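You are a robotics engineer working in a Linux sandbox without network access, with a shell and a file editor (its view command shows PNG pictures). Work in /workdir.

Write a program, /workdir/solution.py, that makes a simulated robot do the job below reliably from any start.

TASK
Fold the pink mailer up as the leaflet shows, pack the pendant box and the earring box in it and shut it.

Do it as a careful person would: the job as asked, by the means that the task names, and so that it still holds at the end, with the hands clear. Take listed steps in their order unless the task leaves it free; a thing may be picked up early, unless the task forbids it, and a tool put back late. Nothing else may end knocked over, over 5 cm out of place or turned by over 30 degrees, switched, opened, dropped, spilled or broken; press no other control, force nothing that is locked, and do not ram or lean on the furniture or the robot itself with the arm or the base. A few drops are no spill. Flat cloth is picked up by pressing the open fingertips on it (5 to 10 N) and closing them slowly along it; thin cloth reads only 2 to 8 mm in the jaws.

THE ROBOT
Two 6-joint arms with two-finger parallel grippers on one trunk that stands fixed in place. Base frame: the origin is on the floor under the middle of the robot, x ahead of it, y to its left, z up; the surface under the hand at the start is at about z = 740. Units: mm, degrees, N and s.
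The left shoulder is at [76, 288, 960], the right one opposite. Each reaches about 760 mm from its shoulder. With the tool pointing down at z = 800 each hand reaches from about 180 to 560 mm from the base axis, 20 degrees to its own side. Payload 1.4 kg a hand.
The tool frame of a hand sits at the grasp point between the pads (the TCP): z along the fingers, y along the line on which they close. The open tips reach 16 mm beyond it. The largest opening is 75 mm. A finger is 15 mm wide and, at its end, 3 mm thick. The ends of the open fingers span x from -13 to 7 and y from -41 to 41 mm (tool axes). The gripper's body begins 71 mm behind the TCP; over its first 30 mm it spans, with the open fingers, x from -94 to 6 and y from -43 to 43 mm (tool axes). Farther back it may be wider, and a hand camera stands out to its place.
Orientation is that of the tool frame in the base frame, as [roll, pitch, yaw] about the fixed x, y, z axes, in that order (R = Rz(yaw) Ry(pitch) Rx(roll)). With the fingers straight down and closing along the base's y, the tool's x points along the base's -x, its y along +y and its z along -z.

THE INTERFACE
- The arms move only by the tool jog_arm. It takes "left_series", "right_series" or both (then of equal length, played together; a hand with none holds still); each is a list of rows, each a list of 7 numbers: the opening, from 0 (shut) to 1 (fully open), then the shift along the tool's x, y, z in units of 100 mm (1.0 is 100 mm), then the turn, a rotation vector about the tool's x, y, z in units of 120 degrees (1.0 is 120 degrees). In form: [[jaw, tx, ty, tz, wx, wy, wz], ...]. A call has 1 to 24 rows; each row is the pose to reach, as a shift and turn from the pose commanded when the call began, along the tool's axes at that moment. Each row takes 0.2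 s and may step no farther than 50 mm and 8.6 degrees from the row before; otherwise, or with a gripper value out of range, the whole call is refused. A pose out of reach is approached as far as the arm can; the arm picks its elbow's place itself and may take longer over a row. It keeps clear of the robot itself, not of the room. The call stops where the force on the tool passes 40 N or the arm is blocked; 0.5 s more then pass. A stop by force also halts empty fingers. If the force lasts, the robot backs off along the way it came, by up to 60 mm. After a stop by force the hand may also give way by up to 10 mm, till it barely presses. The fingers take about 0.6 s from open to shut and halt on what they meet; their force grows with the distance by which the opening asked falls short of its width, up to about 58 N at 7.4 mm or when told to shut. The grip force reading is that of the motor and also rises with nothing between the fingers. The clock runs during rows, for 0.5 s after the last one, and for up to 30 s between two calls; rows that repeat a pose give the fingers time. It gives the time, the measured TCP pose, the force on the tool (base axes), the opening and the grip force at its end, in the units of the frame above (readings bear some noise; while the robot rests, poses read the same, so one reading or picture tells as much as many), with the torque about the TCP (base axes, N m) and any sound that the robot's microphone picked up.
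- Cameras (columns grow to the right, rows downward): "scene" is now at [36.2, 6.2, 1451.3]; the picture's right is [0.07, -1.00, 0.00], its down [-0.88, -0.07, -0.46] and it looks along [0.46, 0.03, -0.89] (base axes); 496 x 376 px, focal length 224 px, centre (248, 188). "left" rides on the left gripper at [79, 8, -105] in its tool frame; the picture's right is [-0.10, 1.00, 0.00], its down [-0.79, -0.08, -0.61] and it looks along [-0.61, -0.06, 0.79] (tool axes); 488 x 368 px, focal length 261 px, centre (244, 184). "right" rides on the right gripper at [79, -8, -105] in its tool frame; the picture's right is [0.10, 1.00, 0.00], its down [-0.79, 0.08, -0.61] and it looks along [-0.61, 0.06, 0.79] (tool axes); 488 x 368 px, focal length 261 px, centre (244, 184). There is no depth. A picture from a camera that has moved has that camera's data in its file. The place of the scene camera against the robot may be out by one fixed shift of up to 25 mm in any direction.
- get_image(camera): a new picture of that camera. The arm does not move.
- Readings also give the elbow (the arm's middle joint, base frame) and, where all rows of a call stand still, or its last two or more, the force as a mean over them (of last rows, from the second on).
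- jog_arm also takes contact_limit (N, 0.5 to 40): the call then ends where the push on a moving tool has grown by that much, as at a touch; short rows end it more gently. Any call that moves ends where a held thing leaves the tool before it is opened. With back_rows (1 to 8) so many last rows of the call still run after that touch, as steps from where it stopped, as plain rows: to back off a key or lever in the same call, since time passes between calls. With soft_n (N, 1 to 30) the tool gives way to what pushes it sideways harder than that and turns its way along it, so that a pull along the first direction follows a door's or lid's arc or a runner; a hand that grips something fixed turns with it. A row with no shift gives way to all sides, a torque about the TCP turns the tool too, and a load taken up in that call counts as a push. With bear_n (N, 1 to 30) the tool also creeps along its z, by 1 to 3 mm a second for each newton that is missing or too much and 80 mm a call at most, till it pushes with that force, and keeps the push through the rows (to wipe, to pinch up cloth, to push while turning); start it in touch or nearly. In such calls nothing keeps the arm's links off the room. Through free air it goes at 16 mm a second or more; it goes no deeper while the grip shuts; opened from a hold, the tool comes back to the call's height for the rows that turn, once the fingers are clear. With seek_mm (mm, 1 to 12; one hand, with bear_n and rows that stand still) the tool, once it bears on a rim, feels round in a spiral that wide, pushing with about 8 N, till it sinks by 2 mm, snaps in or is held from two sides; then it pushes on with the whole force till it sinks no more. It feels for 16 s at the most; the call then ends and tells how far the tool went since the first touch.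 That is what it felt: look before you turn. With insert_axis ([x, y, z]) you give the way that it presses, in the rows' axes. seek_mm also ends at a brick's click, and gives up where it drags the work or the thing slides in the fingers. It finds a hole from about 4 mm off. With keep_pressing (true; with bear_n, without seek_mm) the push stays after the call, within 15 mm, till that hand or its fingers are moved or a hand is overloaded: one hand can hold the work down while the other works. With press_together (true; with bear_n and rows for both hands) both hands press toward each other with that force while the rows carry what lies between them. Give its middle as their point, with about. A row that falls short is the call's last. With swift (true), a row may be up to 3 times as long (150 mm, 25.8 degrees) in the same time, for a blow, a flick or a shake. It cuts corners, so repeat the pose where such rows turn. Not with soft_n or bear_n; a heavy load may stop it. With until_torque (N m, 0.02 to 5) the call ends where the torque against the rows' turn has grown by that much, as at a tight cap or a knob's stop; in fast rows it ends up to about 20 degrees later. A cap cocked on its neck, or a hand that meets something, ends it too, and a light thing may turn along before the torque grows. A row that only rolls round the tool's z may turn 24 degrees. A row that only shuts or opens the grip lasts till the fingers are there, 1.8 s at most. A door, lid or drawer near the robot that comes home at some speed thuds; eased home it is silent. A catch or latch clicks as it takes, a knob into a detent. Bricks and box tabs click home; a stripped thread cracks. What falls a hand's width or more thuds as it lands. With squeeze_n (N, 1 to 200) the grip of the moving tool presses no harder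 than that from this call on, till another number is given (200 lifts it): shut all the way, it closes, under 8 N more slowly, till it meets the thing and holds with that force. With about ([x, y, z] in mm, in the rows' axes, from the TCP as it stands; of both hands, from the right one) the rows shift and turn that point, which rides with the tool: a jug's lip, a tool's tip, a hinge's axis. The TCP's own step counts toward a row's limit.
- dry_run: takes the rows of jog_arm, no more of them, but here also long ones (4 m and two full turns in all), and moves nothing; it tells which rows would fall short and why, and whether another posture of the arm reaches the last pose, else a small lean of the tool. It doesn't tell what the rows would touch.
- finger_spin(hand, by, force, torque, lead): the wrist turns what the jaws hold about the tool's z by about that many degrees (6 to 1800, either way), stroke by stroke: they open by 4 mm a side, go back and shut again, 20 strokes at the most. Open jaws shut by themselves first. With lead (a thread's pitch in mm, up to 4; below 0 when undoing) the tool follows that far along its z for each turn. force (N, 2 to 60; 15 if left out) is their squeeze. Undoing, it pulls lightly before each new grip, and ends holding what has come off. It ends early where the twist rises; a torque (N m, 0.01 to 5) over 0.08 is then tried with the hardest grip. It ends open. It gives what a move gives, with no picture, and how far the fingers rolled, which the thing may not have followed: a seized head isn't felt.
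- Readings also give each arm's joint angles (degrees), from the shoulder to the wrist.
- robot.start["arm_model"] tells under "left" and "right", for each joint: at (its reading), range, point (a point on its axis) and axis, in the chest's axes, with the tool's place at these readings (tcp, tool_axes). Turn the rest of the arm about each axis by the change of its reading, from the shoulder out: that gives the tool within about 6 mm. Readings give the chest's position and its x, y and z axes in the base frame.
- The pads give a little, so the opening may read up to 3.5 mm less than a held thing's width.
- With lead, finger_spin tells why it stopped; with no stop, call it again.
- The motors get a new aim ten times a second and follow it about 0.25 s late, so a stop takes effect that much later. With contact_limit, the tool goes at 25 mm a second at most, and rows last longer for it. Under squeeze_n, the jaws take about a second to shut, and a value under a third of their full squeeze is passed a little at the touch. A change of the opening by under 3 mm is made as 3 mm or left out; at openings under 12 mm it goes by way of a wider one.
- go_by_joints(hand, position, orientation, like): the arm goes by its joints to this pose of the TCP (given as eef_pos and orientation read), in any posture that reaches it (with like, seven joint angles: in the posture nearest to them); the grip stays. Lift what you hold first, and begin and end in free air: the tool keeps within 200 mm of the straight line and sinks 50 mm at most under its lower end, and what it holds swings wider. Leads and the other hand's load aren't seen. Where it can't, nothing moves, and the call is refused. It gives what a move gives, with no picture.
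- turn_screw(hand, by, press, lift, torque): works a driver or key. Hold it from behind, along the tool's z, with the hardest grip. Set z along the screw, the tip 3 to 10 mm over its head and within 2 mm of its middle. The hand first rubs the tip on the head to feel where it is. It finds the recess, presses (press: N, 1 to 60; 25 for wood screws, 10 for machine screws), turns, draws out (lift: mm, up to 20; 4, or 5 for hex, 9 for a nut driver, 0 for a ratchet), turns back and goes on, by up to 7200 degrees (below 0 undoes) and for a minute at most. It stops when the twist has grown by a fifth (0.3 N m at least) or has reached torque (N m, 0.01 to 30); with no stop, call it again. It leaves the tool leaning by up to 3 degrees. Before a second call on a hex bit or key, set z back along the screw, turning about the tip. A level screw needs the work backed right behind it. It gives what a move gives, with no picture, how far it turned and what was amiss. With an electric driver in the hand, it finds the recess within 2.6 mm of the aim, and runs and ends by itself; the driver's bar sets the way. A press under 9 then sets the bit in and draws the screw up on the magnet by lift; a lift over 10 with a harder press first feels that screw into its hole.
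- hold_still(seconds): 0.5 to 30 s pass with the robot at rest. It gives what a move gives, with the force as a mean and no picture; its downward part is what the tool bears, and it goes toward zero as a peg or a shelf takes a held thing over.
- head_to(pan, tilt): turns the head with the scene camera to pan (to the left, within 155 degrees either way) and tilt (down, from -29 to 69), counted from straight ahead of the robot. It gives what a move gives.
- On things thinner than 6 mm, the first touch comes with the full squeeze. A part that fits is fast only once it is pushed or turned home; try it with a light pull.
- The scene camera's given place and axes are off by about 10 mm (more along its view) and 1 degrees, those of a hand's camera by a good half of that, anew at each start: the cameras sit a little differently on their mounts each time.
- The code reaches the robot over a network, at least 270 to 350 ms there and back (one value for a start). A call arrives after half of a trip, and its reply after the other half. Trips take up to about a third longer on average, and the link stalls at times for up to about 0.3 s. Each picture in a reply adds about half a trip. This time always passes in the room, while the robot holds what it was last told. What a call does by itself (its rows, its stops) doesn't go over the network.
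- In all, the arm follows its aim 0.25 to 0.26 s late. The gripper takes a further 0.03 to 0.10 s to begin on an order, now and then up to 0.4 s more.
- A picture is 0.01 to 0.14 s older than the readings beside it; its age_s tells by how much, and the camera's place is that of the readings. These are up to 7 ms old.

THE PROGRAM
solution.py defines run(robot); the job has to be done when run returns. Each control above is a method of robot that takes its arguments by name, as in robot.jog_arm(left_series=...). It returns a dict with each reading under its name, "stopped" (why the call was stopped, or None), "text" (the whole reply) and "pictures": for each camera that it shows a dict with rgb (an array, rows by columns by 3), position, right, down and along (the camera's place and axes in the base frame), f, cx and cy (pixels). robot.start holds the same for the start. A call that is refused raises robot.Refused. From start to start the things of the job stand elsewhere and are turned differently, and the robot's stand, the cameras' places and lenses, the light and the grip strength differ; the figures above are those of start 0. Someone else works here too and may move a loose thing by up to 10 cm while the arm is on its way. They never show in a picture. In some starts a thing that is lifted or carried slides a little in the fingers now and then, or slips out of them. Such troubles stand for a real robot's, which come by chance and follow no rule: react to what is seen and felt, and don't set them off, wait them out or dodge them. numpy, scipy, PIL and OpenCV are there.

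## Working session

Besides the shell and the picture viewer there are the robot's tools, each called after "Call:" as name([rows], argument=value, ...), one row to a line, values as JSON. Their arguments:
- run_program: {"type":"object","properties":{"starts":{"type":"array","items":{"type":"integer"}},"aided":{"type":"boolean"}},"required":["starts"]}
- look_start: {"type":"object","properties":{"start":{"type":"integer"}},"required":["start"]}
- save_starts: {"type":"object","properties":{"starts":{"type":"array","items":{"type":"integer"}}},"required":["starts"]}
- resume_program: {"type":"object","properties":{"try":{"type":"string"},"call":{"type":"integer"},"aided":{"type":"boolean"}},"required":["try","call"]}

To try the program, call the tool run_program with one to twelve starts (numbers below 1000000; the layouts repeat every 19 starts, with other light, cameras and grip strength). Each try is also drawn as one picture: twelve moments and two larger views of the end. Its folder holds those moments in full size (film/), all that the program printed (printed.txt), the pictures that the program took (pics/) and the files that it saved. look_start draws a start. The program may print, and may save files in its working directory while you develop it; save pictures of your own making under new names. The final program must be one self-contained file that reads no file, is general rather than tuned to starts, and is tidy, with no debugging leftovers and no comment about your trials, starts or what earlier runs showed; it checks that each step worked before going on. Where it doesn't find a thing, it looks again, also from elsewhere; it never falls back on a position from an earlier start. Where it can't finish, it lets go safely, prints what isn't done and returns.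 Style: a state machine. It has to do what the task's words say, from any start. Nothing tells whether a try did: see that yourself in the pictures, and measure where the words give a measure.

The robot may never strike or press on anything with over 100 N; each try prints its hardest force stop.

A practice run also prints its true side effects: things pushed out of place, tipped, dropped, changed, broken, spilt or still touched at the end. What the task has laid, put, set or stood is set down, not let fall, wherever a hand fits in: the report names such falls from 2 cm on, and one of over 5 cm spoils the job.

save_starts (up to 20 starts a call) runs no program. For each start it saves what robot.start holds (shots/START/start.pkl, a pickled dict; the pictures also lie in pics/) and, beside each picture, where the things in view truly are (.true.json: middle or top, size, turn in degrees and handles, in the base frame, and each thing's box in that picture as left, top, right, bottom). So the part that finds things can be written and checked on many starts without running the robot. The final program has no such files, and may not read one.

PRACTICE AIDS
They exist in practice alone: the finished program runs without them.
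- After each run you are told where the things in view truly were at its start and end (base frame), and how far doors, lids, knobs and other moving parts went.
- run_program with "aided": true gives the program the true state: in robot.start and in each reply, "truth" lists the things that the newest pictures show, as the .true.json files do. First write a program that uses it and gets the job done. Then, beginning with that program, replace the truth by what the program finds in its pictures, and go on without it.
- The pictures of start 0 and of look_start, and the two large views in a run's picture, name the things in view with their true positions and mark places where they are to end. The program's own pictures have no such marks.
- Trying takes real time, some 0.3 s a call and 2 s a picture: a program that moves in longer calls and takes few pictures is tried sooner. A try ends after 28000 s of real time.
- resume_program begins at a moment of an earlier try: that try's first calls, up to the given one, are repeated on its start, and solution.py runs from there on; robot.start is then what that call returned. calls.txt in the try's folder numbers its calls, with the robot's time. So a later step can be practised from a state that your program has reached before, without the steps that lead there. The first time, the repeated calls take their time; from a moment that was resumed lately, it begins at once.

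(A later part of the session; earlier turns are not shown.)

```bash
cd /workdir; ls; wc -l src/*.py dev/*.py; cat src/a_geom.py src/b_arm.py
```

```text
__pycache__
dev
pics
runs
shots
solution.py
src
start0
v
    87 src/a_geom.py
   188 src/b_arm.py
   114 src/c_mailer.py
   220 src/e_motion.py
   245 src/f_strokes.py
    30 dev/bundle.py
     1 dev/c4.py
    18 dev/cal4.py
    16 dev/d1.py
    10 dev/dbg.py
    50 dev/design.py
    22 dev/e1.py
    28 dev/e2.py
    29 dev/e3.py
    41 dev/e4.py
    48 dev/e5.py
    30 dev/err.py
    22 dev/fake.py
    14 dev/fing.py
    75 dev/flatfit.py
    89 dev/harness.py
    49 dev/kin.py
     9 dev/ld.py
    10 dev/lg.py
    35 dev/lib0.py
    61 dev/lib1.py
   159 dev/lib2.py
     7 dev/mk.py
    13 dev/mont.py
    21 dev/rect.py
    12 dev/t1.py
     7 dev/tab.py
    17 dev/top.py
    17 dev/top2.py
    12 dev/top3.py
    14 dev/trk.py
    42 dev/x1.py
    17 dev/x10.py
    64 dev/x2.py
   131 dev/x3.py
    16 dev/x4.py
    77 dev/x5.py
    90 dev/x6.py
    22 dev/x7.py
    25 dev/x8.py
    22 dev/x9.py
   418 dev/xlib.py
  2744 total
"""Folds the pink mailer, packs the pendant box and the earring box in it, and shuts it.

Units are mm, degrees and N. "World" is the robot's base frame. The mailer's own frame has its
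origin on the table under the middle of the base, X toward the lid, Y to the left and Z up.
"""
import itertools
import re
from dataclasses import dataclass, field, replace

import cv2
import numpy as np
from scipy.ndimage import gaussian_filter1d
from scipy.optimize import least_squares
from scipy.spatial.transform import Rotation

TABLE = 740.0
EX, EY, EZ = np.eye(3)
SIDE = {"left": 1, "right": -1}
OTHER = {"left": "right", "right": "left"}


class Trouble(Exception):
    """A step did not go as planned; the state machine looks again and decides anew."""


# ---------------------------------------------------------------- geometry

def sin(deg):
    return np.sin(np.radians(deg))


def cos(deg):
    return np.cos(np.radians(deg))


def atan2(y, x):
    return np.degrees(np.arctan2(y, x))


def wrap(deg):
    return (deg + 180) % 360 - 180


def norm(v):
    return np.linalg.norm(v, axis=-1)


def dot(a, b):
    return np.sum(a * b, axis=-1)


def vec(x, y, z):
    return np.stack(np.broadcast_arrays(x, y, z), axis=-1).astype(float)


def turn(rotvec):
    return Rotation.from_rotvec(np.array(rotvec, float), degrees=True).as_matrix()


def rotvec(matrix):
    return Rotation.from_matrix(matrix).as_rotvec(degrees=True)


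def heading(deg):
    return vec(cos(deg), sin(deg), 0)


def tool(camera, lean=0, toward=0):
    """Orientation of a hand that points down with its camera on the side `camera` (an azimuth),
    after its wrist has leant over by `lean` toward the azimuth `toward`."""
    return turn(lean * heading(toward + 90)) @ turn((camera - 180) * EZ) @ np.diag([-1.0, 1, -1])


def line(a, b, step):
    a, b = np.asarray(a, float), np.asarray(b, float)
    return np.linspace(a, b, int(norm(b - a) / step) + 2)


def sheet(corner, along, across, step):
    """Points that cover a parallelogram."""
    return (line(corner, corner + along, step)[:, None] + line(0 * across, across, step)).reshape(-1, 3)


def balls(points, radius=0.0):
    return np.c_[points, np.full(len(points), radius)]


# ---------------------------------------------------------------- the arms

JOINT_LOW = np.array([-148.0, -88, 22, -88, 2, -118])
JOINT_HIGH = np.array([173.0, 118, 175, 80, 178, 118])
UPPER_ARM, FOREARM, ELBOW_BEND, WRIST_LINK = 264.0, 252.24, 13.755, 73.95
WRIST = np.array([-44.0, 0, -166.3])             # wrist centre in the tool frame
TIP = np.array([-2.0, 0, 16])                    # midway between the fingertips, in the tool frame
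OPEN = 75.0
STIFFNESS = np.radians([80, 80, 80, 10, 10, 10])  # N m per degree of lag
PLAY = np.array([.15, .42, .35, .28, .25, .28])  # lag that friction leaves in each joint
FLEX = np.array([.07, .07, .07, .8, .8, .8])     # degrees per N m that the motors do not read
LINK_MASS = np.array([1.3, .9, .45, .4, .55])
ROOM_SIDE = 660.0                                # the arms keep within this of the robot's middle
PIVOT = np.array([400.0, 0, TABLE])


class Chain:
    """Nominal forward kinematics of an arm, for one posture or an array of them."""

    def __init__(self, hand, q):
        s = SIDE[hand]
        q = np.moveaxis(np.asarray(q, float), -1, 0)
        out = heading(-s * q[0])
        across = np.cross(EZ, out)

        def link(angle):
            return out * sin(angle)[..., None] + EZ * cos(angle)[..., None]

        self.root = np.array([60, 300.0 * s, 960]) + 0 * out
        self.shoulder = self.root + 20 * out
        self.elbow = self.shoulder + UPPER_ARM * link(q[1])
        self.knuckle = self.elbow + FOREARM * link(q[1] + q[2] - ELBOW_BEND)
        last = link(q[1] + q[2] + q[3])
        self.wrist = self.knuckle + WRIST_LINK * last
        self.swing = np.cross(last, across)
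        swing, roll = (s * (q[4] - 90))[..., None], (-s * q[5])[..., None]
        y, z = across * cos(swing) - last * sin(swing), last * cos(swing) + across * sin(swing)
        self.axes = np.stack([y * sin(roll) - self.swing * cos(roll), y * cos(roll) + self.swing * sin(roll), z], -1)
        self.tcp = self.wrist - self.axes @ WRIST
        self.joint_axes = np.stack([-s * EZ + 0 * out, across, across, across, s * self.swing, -s * z], -2)
        self.joint_places = np.stack([self.root, self.shoulder, self.elbow, self.knuckle, self.wrist, self.wrist], -2)

    def torques(self, point, force):
        """Joint torques with which `point` pushes with `force`."""
        lever = (point[..., None, :] - self.joint_places) / 1000
        return dot(np.cross(self.joint_axes, lever), np.asarray(force, float)[..., None, :])

    def weight(self):
        """Joint torques that the arm's own weight exerts."""
        z = self.axes[..., 2]
        centres = [(self.shoulder + self.elbow) / 2, (self.elbow + self.knuckle) / 2, (self.knuckle + self.wrist) / 2,
                   self.wrist + 30 * z, self.wrist + 90 * z + 10 * self.axes[..., 0]]
        return sum(self.torques(c, -9.81 * m * EZ) * (np.arange(6) <= k + 1)
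                   for k, (c, m) in enumerate(zip(centres, LINK_MASS)))


def inverse(hand, tcp, axes):
    """Nominal joint angles for TCP poses. Out of reach, the elbow comes out below its range."""
    s = SIDE[hand]
    wrist = tcp + axes @ WRIST - [60, 300.0 * s, 960]
    azimuth = atan2(wrist[..., 1], wrist[..., 0])
    out = heading(azimuth)
    across, z = np.cross(EZ, out), axes[..., 2]
    last = z - across * dot(z, across)[..., None]
    last = last / norm(last)[..., None]
    swing = atan2(dot(z, across), dot(z, last))
    y = across * cos(swing)[..., None] - last * sin(swing)[..., None]
    roll = atan2(dot(axes[..., 0], y), dot(axes[..., 1], y))
    knuckle = wrist - WRIST_LINK * last - 20 * out
    a, b = dot(knuckle, out), knuckle[..., 2]
    c = (a * a + b * b - UPPER_ARM ** 2 - FOREARM ** 2) / (2 * UPPER_ARM * FOREARM)
    bend = np.degrees(np.arccos(np.clip(c, -1, 1))) - 100 * np.maximum(c - 1, 0)
    shoulder = atan2(a, b) - atan2(FOREARM * sin(bend), UPPER_ARM + FOREARM * cos(bend))
    elbow = bend + ELBOW_BEND
    pitch = wrap(atan2(dot(last, out), last[..., 2]) - shoulder - elbow)
    return np.stack([-s * azimuth, shoulder, elbow, pitch, 90 + s * swing, -s * roll], -1)


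def joint_margin(q):
    return np.minimum(q - JOINT_LOW, JOINT_HIGH - q).min(-1)


def hand_distance(points, opening):
    """Distances of points, given in the tool frame, from the fingers and from the rest of the hand."""
    x, y, z = points[..., 0], np.abs(points[..., 1]), points[..., 2]
    depth, gap = 16 - z, y - opening / 2
    fingers = np.maximum.reduce([-depth, depth - 90, x - 6, (-6.5 - depth - x) * .707, -gap,
                                 (gap - 1.5 - .29 * depth) * .96])
    body = np.maximum.reduce([z + 71, -101 - z, x - 6, -94 - x, y - np.maximum(45, opening / 2 + 27)])
    neck = np.maximum.reduce([z + 101, -190 - z, np.hypot(x + 44, y) - 32])
    camera = np.sqrt((x - np.clip(x, -14, 81)) ** 2 + y ** 2 + (z + 108) ** 2) - 5 - 18 * (x > 55)
    return fingers, np.minimum.reduce([body, neck, camera])


def hand_balls(opening):
    """Balls that outline a hand, in the tool frame."""
    points = [sheet(vec(-94, -max(45, opening / 2 + 27), z), 100 * EX, 2 * max(45, opening / 2 + 27) * EY, 25)
              for z in (-71, -101)]
    for s, depth in itertools.product((1, -1), (0, 20, 40, 60, 85)):
        y = s * (opening / 2 + 1.5 + .29 * depth)
        points.append(line([5.5, y, 16 - depth], [-6.5 - depth, y, 16 - depth], 25))
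    return np.r_[balls(np.concatenate(points)), [[81, 0, -108, 23], [30, 0, -108, 6], [-44, 0, -130, 32]]]


def link_balls(chain):
    """Balls that outline an arm from its shoulder to its wrist."""
    places = [chain.wrist, chain.wrist - 55 * chain.swing, chain.knuckle]
    places += [chain.knuckle + (chain.elbow - chain.knuckle) * t for t in (.2, .4, .6, .8, 1)]
    places += [chain.elbow + (chain.shoulder - chain.elbow) * t for t in (.25, .5)]
    places = np.stack(places, -2)
    return np.concatenate([places, np.full(places.shape[:-1] + (1,), 38.0)], -1)


class Arm:
    """One arm: what its motors read, what it was last told, and how its true pose differs.

    `errors` holds the joints' offsets (0:6), the shift and turn of the camera on its mount (6:12),
    those of the whole arm (12:18), and how much more than FLEX the big and small joints sag (18:20).
    """

    def __init__(self, hand, start):
        self.hand, self.errors = hand, np.zeros(20)
        self.read(start)
        chain, picture = Chain(hand, self.q), start["pictures"][hand]
        axes = Rotation.from_matrix(np.column_stack([picture[k] for k in ("right", "down", "along")])).as_matrix()
        self.mount = chain.axes.T @ (picture["position"] - chain.tcp), chain.axes.T @ axes
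        self.jaw, self.drift = min(self.opening, OPEN), np.zeros(6)
        self.halt()

    def read(self, reply):
        axes = Rotation.from_euler("xyz", reply[self.hand + "_orientation"], degrees=True).as_matrix()
        self.q = inverse(self.hand, np.array(reply[self.hand + "_eef_pos"], float), axes)
        self.opening = reply[self.hand + "_opening"]

    def halt(self):
        """After a stop, the robot's command is where the arm stands."""
        self.command, self.target = self.q.copy(), self.q.copy()
        self.trim, self.push = np.zeros(6), np.zeros(6)

    def sag(self, q, errors):
        return errors[:6] + FLEX * (1 + np.repeat(errors[18:], 3)) * Chain(self.hand, q).weight()

    def frame(self, q, errors=None):
        """True place and axes of the tool at the readings q."""
        errors = self.errors if errors is None else errors
        chain, tilt = Chain(self.hand, q + self.sag(q, errors)), turn(errors[15:18])
        return PIVOT + (chain.tcp - PIVOT) @ tilt.T + errors[12:15], tilt @ chain.axes

    def tip(self, q=None):
        tcp, axes = self.frame(self.q if q is None else q)
        return tcp + axes @ TIP, axes

    def camera(self, q, errors=None):
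        errors = self.errors if errors is None else errors
        tcp, axes = self.frame(q, errors)
        return tcp + axes @ (self.mount[0] + errors[6:9]), axes @ turn(errors[9:12]) @ self.mount[1]

    def posture(self, tip, axes):
        """The readings at which the fingertips truly have this pose."""
        tilt = turn(self.errors[15:18])
        q = inverse(self.hand, PIVOT + (tip - axes @ TIP - PIVOT - self.errors[12:15]) @ tilt, tilt.T @ axes)
        return q - self.sag(q - self.errors[:6], self.errors)

    def outline(self, q, opening):
        """Balls that outline the hand and the arm in one posture."""
        (tcp, axes), hand = self.frame(q), hand_balls(opening)
        return np.r_[np.c_[tcp + hand[:, :3] @ axes.T, hand[:, 3]], link_balls(Chain(self.hand, q))]

    def clearance(self, postures, opening, obstacles):
        """For each posture, how far the fingers and the rest of the arm keep from the obstacle balls."""
        tcp, axes = self.frame(postures)
        fingers, rest = hand_distance((obstacles[:, :3] - tcp[:, None]) @ axes, np.reshape(opening, (-1, 1)))
        links = link_balls(Chain(self.hand, postures))
        centres = links[..., :3]
        squares = dot(centres, centres)[..., None] - 2 * centres @ obstacles[:, :3].T
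        arm = np.sqrt(np.abs(squares.min(1) + dot(obstacles[:, :3], obstacles[:, :3]))) - links[0, 0, 3]
        return (fingers - obstacles[:, 3]).min(1), (np.minimum(rest, arm) - obstacles[:, 3]).min(1)

    def headroom(self, postures, opening):
        """For each posture, how far the fingers and the rest of the arm keep from the table and the room's sides."""
        (tcp, axes), hand = self.frame(postures), hand_balls(opening)
        links = link_balls(Chain(self.hand, postures))
        centres = np.concatenate([tcp[:, None] + hand[:, :3] @ axes.transpose(0, 2, 1), links[..., :3]], 1)
        room = np.minimum(centres[..., 2] - TABLE, ROOM_SIDE - np.abs(centres[..., 1])) - np.r_[hand[:, 3], links[0, :, 3]]
        tips = np.r_[hand[:, 2] > -40, np.zeros(links.shape[1], bool)]
        return room[:, tips].min(1), room[:, ~tips].min(1)
```

```bash
cd /workdir; cat src/c_mailer.py src/e_motion.py
```

```text
# ---------------------------------------------------------------- the mailer

CARD = 3.0
HALF_LENGTH, HALF_WIDTH, WALL = 54.0, 88.0, 63.2
EAR_HINGE, WING_HINGE, TOP_HINGE, INNER_HINGE, WALL_END = 84.7, 77.2, 151.0, 158.0, 219.2
LID_HINGE, TUCK_HINGE, TUCK_END = 117.2, 222.3, 281.0


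@dataclass
class Panel:
    parent: str          # the panel it hangs on
    hinge: np.ndarray    # a point of its crease on the flat blank
    outward: np.ndarray  # the way it lies from that crease on the flat blank
    outline: np.ndarray  # its corners on the flat blank, anticlockwise

    def __post_init__(self):
        self.hinge, self.outward = vec(*self.hinge, CARD / 2), vec(*self.outward, 0)
        outline = np.array(self.outline, np.float32)
        self.outline = (outline if cv2.contourArea(outline, True) > 0 else outline[::-1]).astype(float)
        corner, size = outline.min(0), np.ptp(outline, axis=0)
        grid = sheet(vec(*corner, 0), size[0] * EX, size[1] * EY, 14)[:, :2]
        inside = [p for p in grid if cv2.pointPolygonTest(outline, tuple(p), True) > 5]
        rim = [line(a, b, 8)[1:] for a, b in zip(outline, np.roll(outline, -1, 0))]
        points = np.concatenate(rim + [np.reshape(inside, (-1, 2))])
        self.points = vec(*points.T, CARD / 2)


def blank():
    """The panels of the flat mailer; each comes after the one it hangs on."""
    def both_halves(half):
        return half + [(x, -y) for x, y in half[::-1]]

    notch = [(-LID_HINGE + 10.7 * sin(a), 10.7 * cos(a)) for a in (0, 30, 60, 85)]
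    rounding = [(259 + 22 * sin(a), 50.8 + 22 * cos(a)) for a in (0, 22.5, 45, 67.5, 90)]
    ear = [(57.4, EAR_HINGE), (115.2, EAR_HINGE), (113.6, 110.3), (99.3, 135), (61, 135), (57.4, 131.3)]
    wing = [(216, WING_HINGE), (197.3, 131.3), (164.3, 131.3), (150, 121.5), (139, 112), (130.5, 102), (125, 93),
            (121.5, 85), (120.3, WING_HINGE)]
    tab = [(48.4, WALL_END), (38, WALL_END), (38, 222), (19, 222), (19, WALL_END)]
    inner = [(51.4, INNER_HINGE)] + tab + [(-x, y) for x, y in tab[::-1]] + [(-51.4, INNER_HINGE)]
    panels = {
        "base": Panel("", (0, 0), (1, 0), both_halves([(-HALF_LENGTH, HALF_WIDTH), (HALF_LENGTH, HALF_WIDTH)])),
        "front wall": Panel("base", (-HALF_LENGTH, 0), (-1, 0),
                            both_halves([(-HALF_LENGTH, EAR_HINGE), (-LID_HINGE, EAR_HINGE)] + notch)),
        "back wall": Panel("base", (HALF_LENGTH, 0), (1, 0),
                           both_halves([(HALF_LENGTH, EAR_HINGE), (LID_HINGE, EAR_HINGE)])),
        "lid": Panel("back wall", (LID_HINGE, 0), (1, 0),
                     both_halves([(LID_HINGE, WING_HINGE), (TUCK_HINGE, WING_HINGE)])),
        "tuck flap": Panel("lid", (TUCK_HINGE, 0), (1, 0), both_halves([(TUCK_HINGE, 72.8)] + rounding)),
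    }
    for side, s in SIDE.items():
        def add(name, parent, hinge, outline):
            panels[f"{side} {name}"] = Panel(parent, (0, s * hinge), (0, s), np.array(outline) * [1, s])

        add("front ear", "front wall", EAR_HINGE, np.array(ear) * [-1, 1])
        add("back ear", "back wall", EAR_HINGE, ear)
        add("lid wing", "lid", WING_HINGE, wing)
        add("outer wall", "base", HALF_WIDTH,
            [(55.6, HALF_WIDTH), (55.6, TOP_HINGE), (-55.6, TOP_HINGE), (-55.6, HALF_WIDTH)])
        add("wall top", f"{side} outer wall", TOP_HINGE,
            [(55.6, TOP_HINGE), (55.6, INNER_HINGE), (-55.6, INNER_HINGE), (-55.6, TOP_HINGE)])
        add("inner wall", f"{side} wall top", INNER_HINGE, inner)
    return panels


PANELS = blank()
CREASES = [name for name in PANELS if name != "base"]


@dataclass
class Mailer:
    """Where the mailer stands, and how far each of its creases is folded."""
    x: float
    y: float
    yaw: float
    folds: dict = field(default_factory=lambda: dict.fromkeys(CREASES, 0.0))

    @property
    def origin(self):
        return vec(self.x, self.y, TABLE)

    @property
    def axes(self):
        return turn(self.yaw * EZ)

    def world(self, points):
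        return self.origin + np.asarray(points, float) @ self.axes.T

    def local(self, points):
        return (points - self.origin) @ self.axes

    def folded(self, folds):
        return replace(self, folds={**self.folds, **folds})

    def frames(self):
        """For each panel, the turn and shift that take it from the flat blank to the mailer's frame."""
        frames = {"base": (np.eye(3), np.zeros(3))}
        turns = turn([self.folds[name] * np.cross(PANELS[name].outward, EZ) for name in CREASES])
        for name, fold in zip(CREASES, turns):
            panel = PANELS[name]
            axes, shift = frames[panel.parent]
            frames[name] = axes @ fold, shift + axes @ (panel.hinge - fold @ panel.hinge)
        return frames

    def place(self, name, point):
        """Where a point of the flat blank, riding on that panel, is in the mailer's frame."""
        axes, shift = self.frames()[name]
        return shift + np.asarray(point, float) @ axes.T

    def outline(self, names=PANELS):
        frames = self.frames()
        points = [frames[name][1] + PANELS[name].points @ frames[name][0].T for name in names]
        return balls(self.world(np.concatenate(points)), CARD / 2)


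# ---------------------------------------------------------------- moving the arms

ROBOT_BODY = np.r_[balls(sheet(vec(100, -430, 880), 62 * EX, 860 * EY, 25), 14),
                   balls(sheet(vec(150, -430, 780), 70 * EZ, 860 * EY, 25), 23)]
MOST_ROWS = 24
MOST_LEAD = 100.0    # a command farther ahead of the hand counts as blocked
PARK = {hand: (vec(300, 400 * s, 960), tool(180 + 15 * s)) for hand, s in SIDE.items()}


@dataclass
class Aim:
    """A pose for a hand, in the mailer's frame."""
    place: np.ndarray          # where the working point is to be
    axes: np.ndarray
    jaw: float = 0.0           # opening in mm
    force: tuple = (0, 0, 0)   # what the working point is to push with
    point: tuple = (0, 0, 0)   # the working point, from midway between the tips, in the tool's axes

    def moved(self, shift, **changes):
        return replace(self, place=np.add(self.place, shift), **changes)

    def drawn_back(self, distance, **changes):
        return self.moved(-distance * self.axes[:, 2], **changes)

    def tip(self, mailer):
        return mailer.world(self.place - self.axes @ self.point), mailer.axes @ self.axes


class Motion:
    """Moves the soft arms: each command leads its target by the friction and the load to be expected."""

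    def __init__(self, robot):
        self.robot = robot
        self.arms = {hand: Arm(hand, robot.start) for hand in SIDE}
        self.mailer = None
        self.things = {}

    # -- commands

    def jog(self, series, **options):
        """Plays (joint command, opening) rows of equal number for one hand or both."""
        rows, last = {hand: [] for hand in series}, {hand: self.arms[hand].command for hand in series}
        for step in zip(*series.values()):
            ends = [Chain(hand, [last[hand], q]) for hand, (q, _) in zip(series, step)]
            parts = 1 + int(max(max(norm(c.tcp[1] - c.tcp[0]) / 45, norm(rotvec(c.axes[0].T @ c.axes[1])) / 8)
                                for c in ends))
            for hand, (q, jaw) in zip(series, step):
                rows[hand] += [(between, jaw) for between in np.linspace(last[hand], q, parts + 1)[1:]]
                last[hand] = q
        arguments = {}
        for hand in rows:
            arm, (commands, jaws) = self.arms[hand], zip(*rows[hand][:MOST_ROWS])
            start, chain = Chain(hand, arm.command), Chain(hand, commands)
            arguments[hand + "_series"] = np.c_[np.clip(np.array(jaws) / OPEN, 0, 1), (chain.tcp - start.tcp) @ start.axes / 100,
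                                                rotvec(start.axes.T @ chain.axes) / 120].tolist()
            arm.command, arm.jaw = commands[-1], jaws[-1]
        reply, done = self.robot.jog_arm(**arguments, **options), MOST_ROWS
        for arm in self.arms.values():
            arm.read(reply)
        slip = re.search(r"row (\d+).*left the tool", reply["stopped"] or "")
        if slip:
            done = int(slip[1])
            for hand in rows:
                self.arms[hand].command = self.arms[hand].q
                rows[hand] += rows[hand][-1:]
        elif reply["stopped"] or "short" in reply["text"]:
            for hand in rows:
                self.arms[hand].halt()
            raise Trouble(f"an arm stopped: {reply['stopped'] or 'it fell short of its aim'}")
        if len(rows[hand]) > done:
            self.jog({hand: rest[done:] for hand, rest in rows.items()}, **options)

    def lead(self, hand, targets, jaws, pushes):
        arm, rows = self.arms[hand], []
        if (joint_margin(np.array(targets)) < np.minimum(1, joint_margin(arm.target) - .5)).any():
            raise Trouble(f"the {hand} hand cannot reach its aim")
        for q, jaw, push in zip(targets, jaws, pushes):
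            arm.drift = np.clip(arm.drift + (q - arm.target) / .1, -1, 1)
            arm.target, arm.push = q, push
            rows.append((q + PLAY * arm.drift + arm.trim + push * (1 / STIFFNESS + FLEX), jaw))
        return rows

    def move(self, step=12, least=1, **aims):
        """Takes one hand or both through their aims in straight lines, `step` mm a row."""
        series = {hand: [] for hand in aims}
        for ends in zip(*aims.values()):
            legs = [(self.arms[hand].tip(self.arms[hand].target), aim.tip(self.mailer))
                    for hand, aim in zip(aims, ends)]
            count = max(least, *(int(max(norm(b[0] - a[0]), 3 * norm(rotvec(a[1].T @ b[1]))) / step) + 1
                                 for a, b in legs))
            share = np.linspace(0, 1, count + 1)[1:, None]
            for hand, aim, (a, b) in zip(aims, ends, legs):
                arm = self.arms[hand]
                targets = arm.posture(a[0] + share * (b[0] - a[0]), a[1] @ turn(share * rotvec(a[1].T @ b[1])))
                chain = Chain(hand, targets[-1])
                push = chain.torques(chain.tcp + chain.axes @ (TIP + aim.point), self.mailer.axes @ aim.force)
                push /= max(1, norm(Chain(hand, targets[-1] + push * (1 / STIFFNESS + FLEX)).tcp - chain.tcp) / MOST_LEAD)
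                series[hand] += self.lead(hand, targets, arm.jaw + share[:, 0] * (aim.jaw - arm.jaw),
                                          arm.push + share * (push - arm.push))
                arm.jaw = aim.jaw
        self.jog(series)

    def grip(self, hand, jaw, squeeze=200):
        self.jog({hand: [(self.arms[hand].command, jaw)]}, squeeze_n=squeeze)
        return self.arms[hand].opening

    def settle(self, hand, within=1.2):
        """In free air, trims away what friction has left between the target and the readings."""
        arm = self.arms[hand]
        for _ in range(4):
            if norm(arm.tip()[0] - arm.tip(arm.target)[0]) < within:
                return
            miss = arm.target - arm.q
            off = np.abs(miss) > .08
            arm.drift = np.where(off, np.clip(arm.drift + 1.2 * np.sign(miss), -1, 1), arm.drift)
            arm.trim = np.clip(arm.trim + .7 * miss * off, -1.2, 1.2)
            self.jog({hand: self.lead(hand, [arm.target], [arm.jaw], [arm.push])})

    def where(self, hand, point=(0, 0, 0)):
        """Where a working point of the hand has got to, in the mailer's frame."""
        arm = self.arms[hand]
        tip, axes = arm.tip(arm.q - FLEX * STIFFNESS * (arm.command - arm.q - PLAY * arm.drift - arm.trim))
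        return self.mailer.local(tip + axes @ point)

    def drive(self, hand, aims, most=4.0, within=3.0):
        """Goes through aims against a load, pushing up to `most` N harder wherever the hand lags. Gives the last lag."""
        arm, extra, lag = self.arms[hand], 0.0, 0.0
        for aim in aims:
            way = np.array(aim.force) / max(norm(aim.force), 1e-6)
            for _ in range(3):
                self.move(step=7, least=2, **{hand: [replace(aim, force=aim.force + extra * way)]})
                lag, spent = (aim.place - self.where(hand, aim.point)) @ way, extra >= most
                chain = Chain(hand, arm.q)
                levers = chain.torques(chain.tcp + chain.axes @ TIP, self.mailer.axes @ way)
                give = levers ** 2 @ np.radians(1000 / STIFFNESS + 1000 * FLEX)
                extra = np.clip(extra + .8 * lag / (give + .5), -norm(aim.force) / 2, most)
                print(f'    lag {lag:.1f} force {norm(aim.force):.1f} extra {extra:.1f} give {give:.1f}', aim.place - self.where(hand, aim.point))
                if lag < within or spent:
                    break
        return lag

    # -- free moves

    def posture(self, hand, aim):
        return self.arms[hand].posture(*aim.tip(self.mailer))

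    def obstacles(self, hand):
        other = self.arms[OTHER[hand]]
        around = [ROBOT_BODY, other.outline(other.q, other.jaw) + [0, 0, 0, 15], *self.things.values()]
        return np.concatenate(around + ([self.mailer.outline()] if self.mailer else []))

    def room(self, hand, postures, jaw, obstacles):
        arm = self.arms[hand]
        room = [*arm.clearance(postures, jaw, obstacles), *arm.headroom(postures, jaw)]
        if getattr(arm, "load", 0):
            room.append((norm(obstacles[:, :3] - arm.tip(postures)[0][:, None]) - obstacles[:, 3]).min(1) - arm.load)
        return np.min(room, axis=0)

    def route(self, hand, goal, jaw):
        """Postures between which the arm can go straight by its joints without touching anything."""
        arm, obstacles = self.arms[hand], self.obstacles(hand)
        ends = np.array([arm.target, goal])
        at_ends, tips = self.room(hand, ends, jaw, obstacles), arm.tip(ends)[0]
        chance = np.random.default_rng(0)

        def spare(postures):
            needed = np.minimum(18, (at_ends[:, None] - 2 + .15 * norm(arm.tip(postures)[0] - tips[:, None])).min(0))
            return np.minimum(self.room(hand, postures, jaw, obstacles) - needed, joint_margin(postures) - 1)

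        def free(a, b):
            postures = np.linspace(a, b, int(np.abs(b - a).max() / 2) + 4)
            return all((spare(postures[k::4]) >= 0).all() for k in (2, 0, 1))

        def ways_out(q):
            tip, axes = arm.tip(q)
            shifts = [-b * axes[:, 2] + u * EZ for b, u in ((70, 0), (0, 60), (50, 70), (0, 140), (130, 40))]
            return [[q]] + [[q, p] for p in arm.posture(tip + np.array(shifts), axes) if free(q, p)]

        def grown(tree):
            way = tree[chance.integers(len(tree))]
            tip, axes = arm.tip(way[-1])
            postures = arm.posture(tip + chance.normal(size=(12, 3)) * 45 + 20 * EZ,
                                   turn(chance.normal(size=(12, 3)) * 10) @ axes)
            best = postures[spare(postures).argmax()]
            return [way + [best]] if free(way[-1], best) else []

        outs, ins, park = ways_out(ends[0]), ways_out(goal), arm.posture(*PARK[hand])
        tried = set()
        for _ in range(250):
            for (i, out), (k, into) in itertools.product(enumerate(outs), enumerate(ins)):
                if (i, k) not in tried and (max(i, k) < 6 or i == len(outs) - 1 and k < 4 or k == len(ins) - 1 and i < 4):
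                    tried.add((i, k))
                    if free(out[-1], into[-1]):
                        return out[1:] + into[::-1]
            homeward = [next((way for way in tree[:-4:-1] + tree[:6] if free(way[-1], park)), None) for tree in (outs, ins)]
            if all(homeward):
                return homeward[0][1:] + [park] + homeward[1][::-1]
            outs, ins = (tree + ([] if way else grown(tree)) for tree, way in zip((outs, ins), homeward))
        raise Trouble(f"the {hand} hand finds no free way")

    def swing(self, hand, goal, jaw):
        """Takes an arm through free air to a posture."""
        arm = self.arms[hand]
        if joint_margin(goal) < 1:
            raise Trouble(f"the {hand} hand cannot reach its aim")
        targets, last = [], arm.target
        for q in self.route(hand, goal, max(jaw, arm.jaw)):
            share = np.linspace(0, 1, int(np.abs(q - last).max() / 5) + 3)[1:, None]
            targets += list(last + (q - last) * (share + share ** 2 * (3 - 2 * share)) / 2)
            last = q
        arm.trim = np.zeros(6)
        self.jog({hand: self.lead(hand, targets, np.linspace(arm.jaw, jaw, len(targets)), np.zeros((len(targets), 6)))})

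    def travel(self, hand, aim):
        self.swing(hand, self.posture(hand, aim), aim.jaw)

    def park(self, hand):
        self.swing(hand, self.arms[hand].posture(*PARK[hand]), self.arms[hand].jaw)
```

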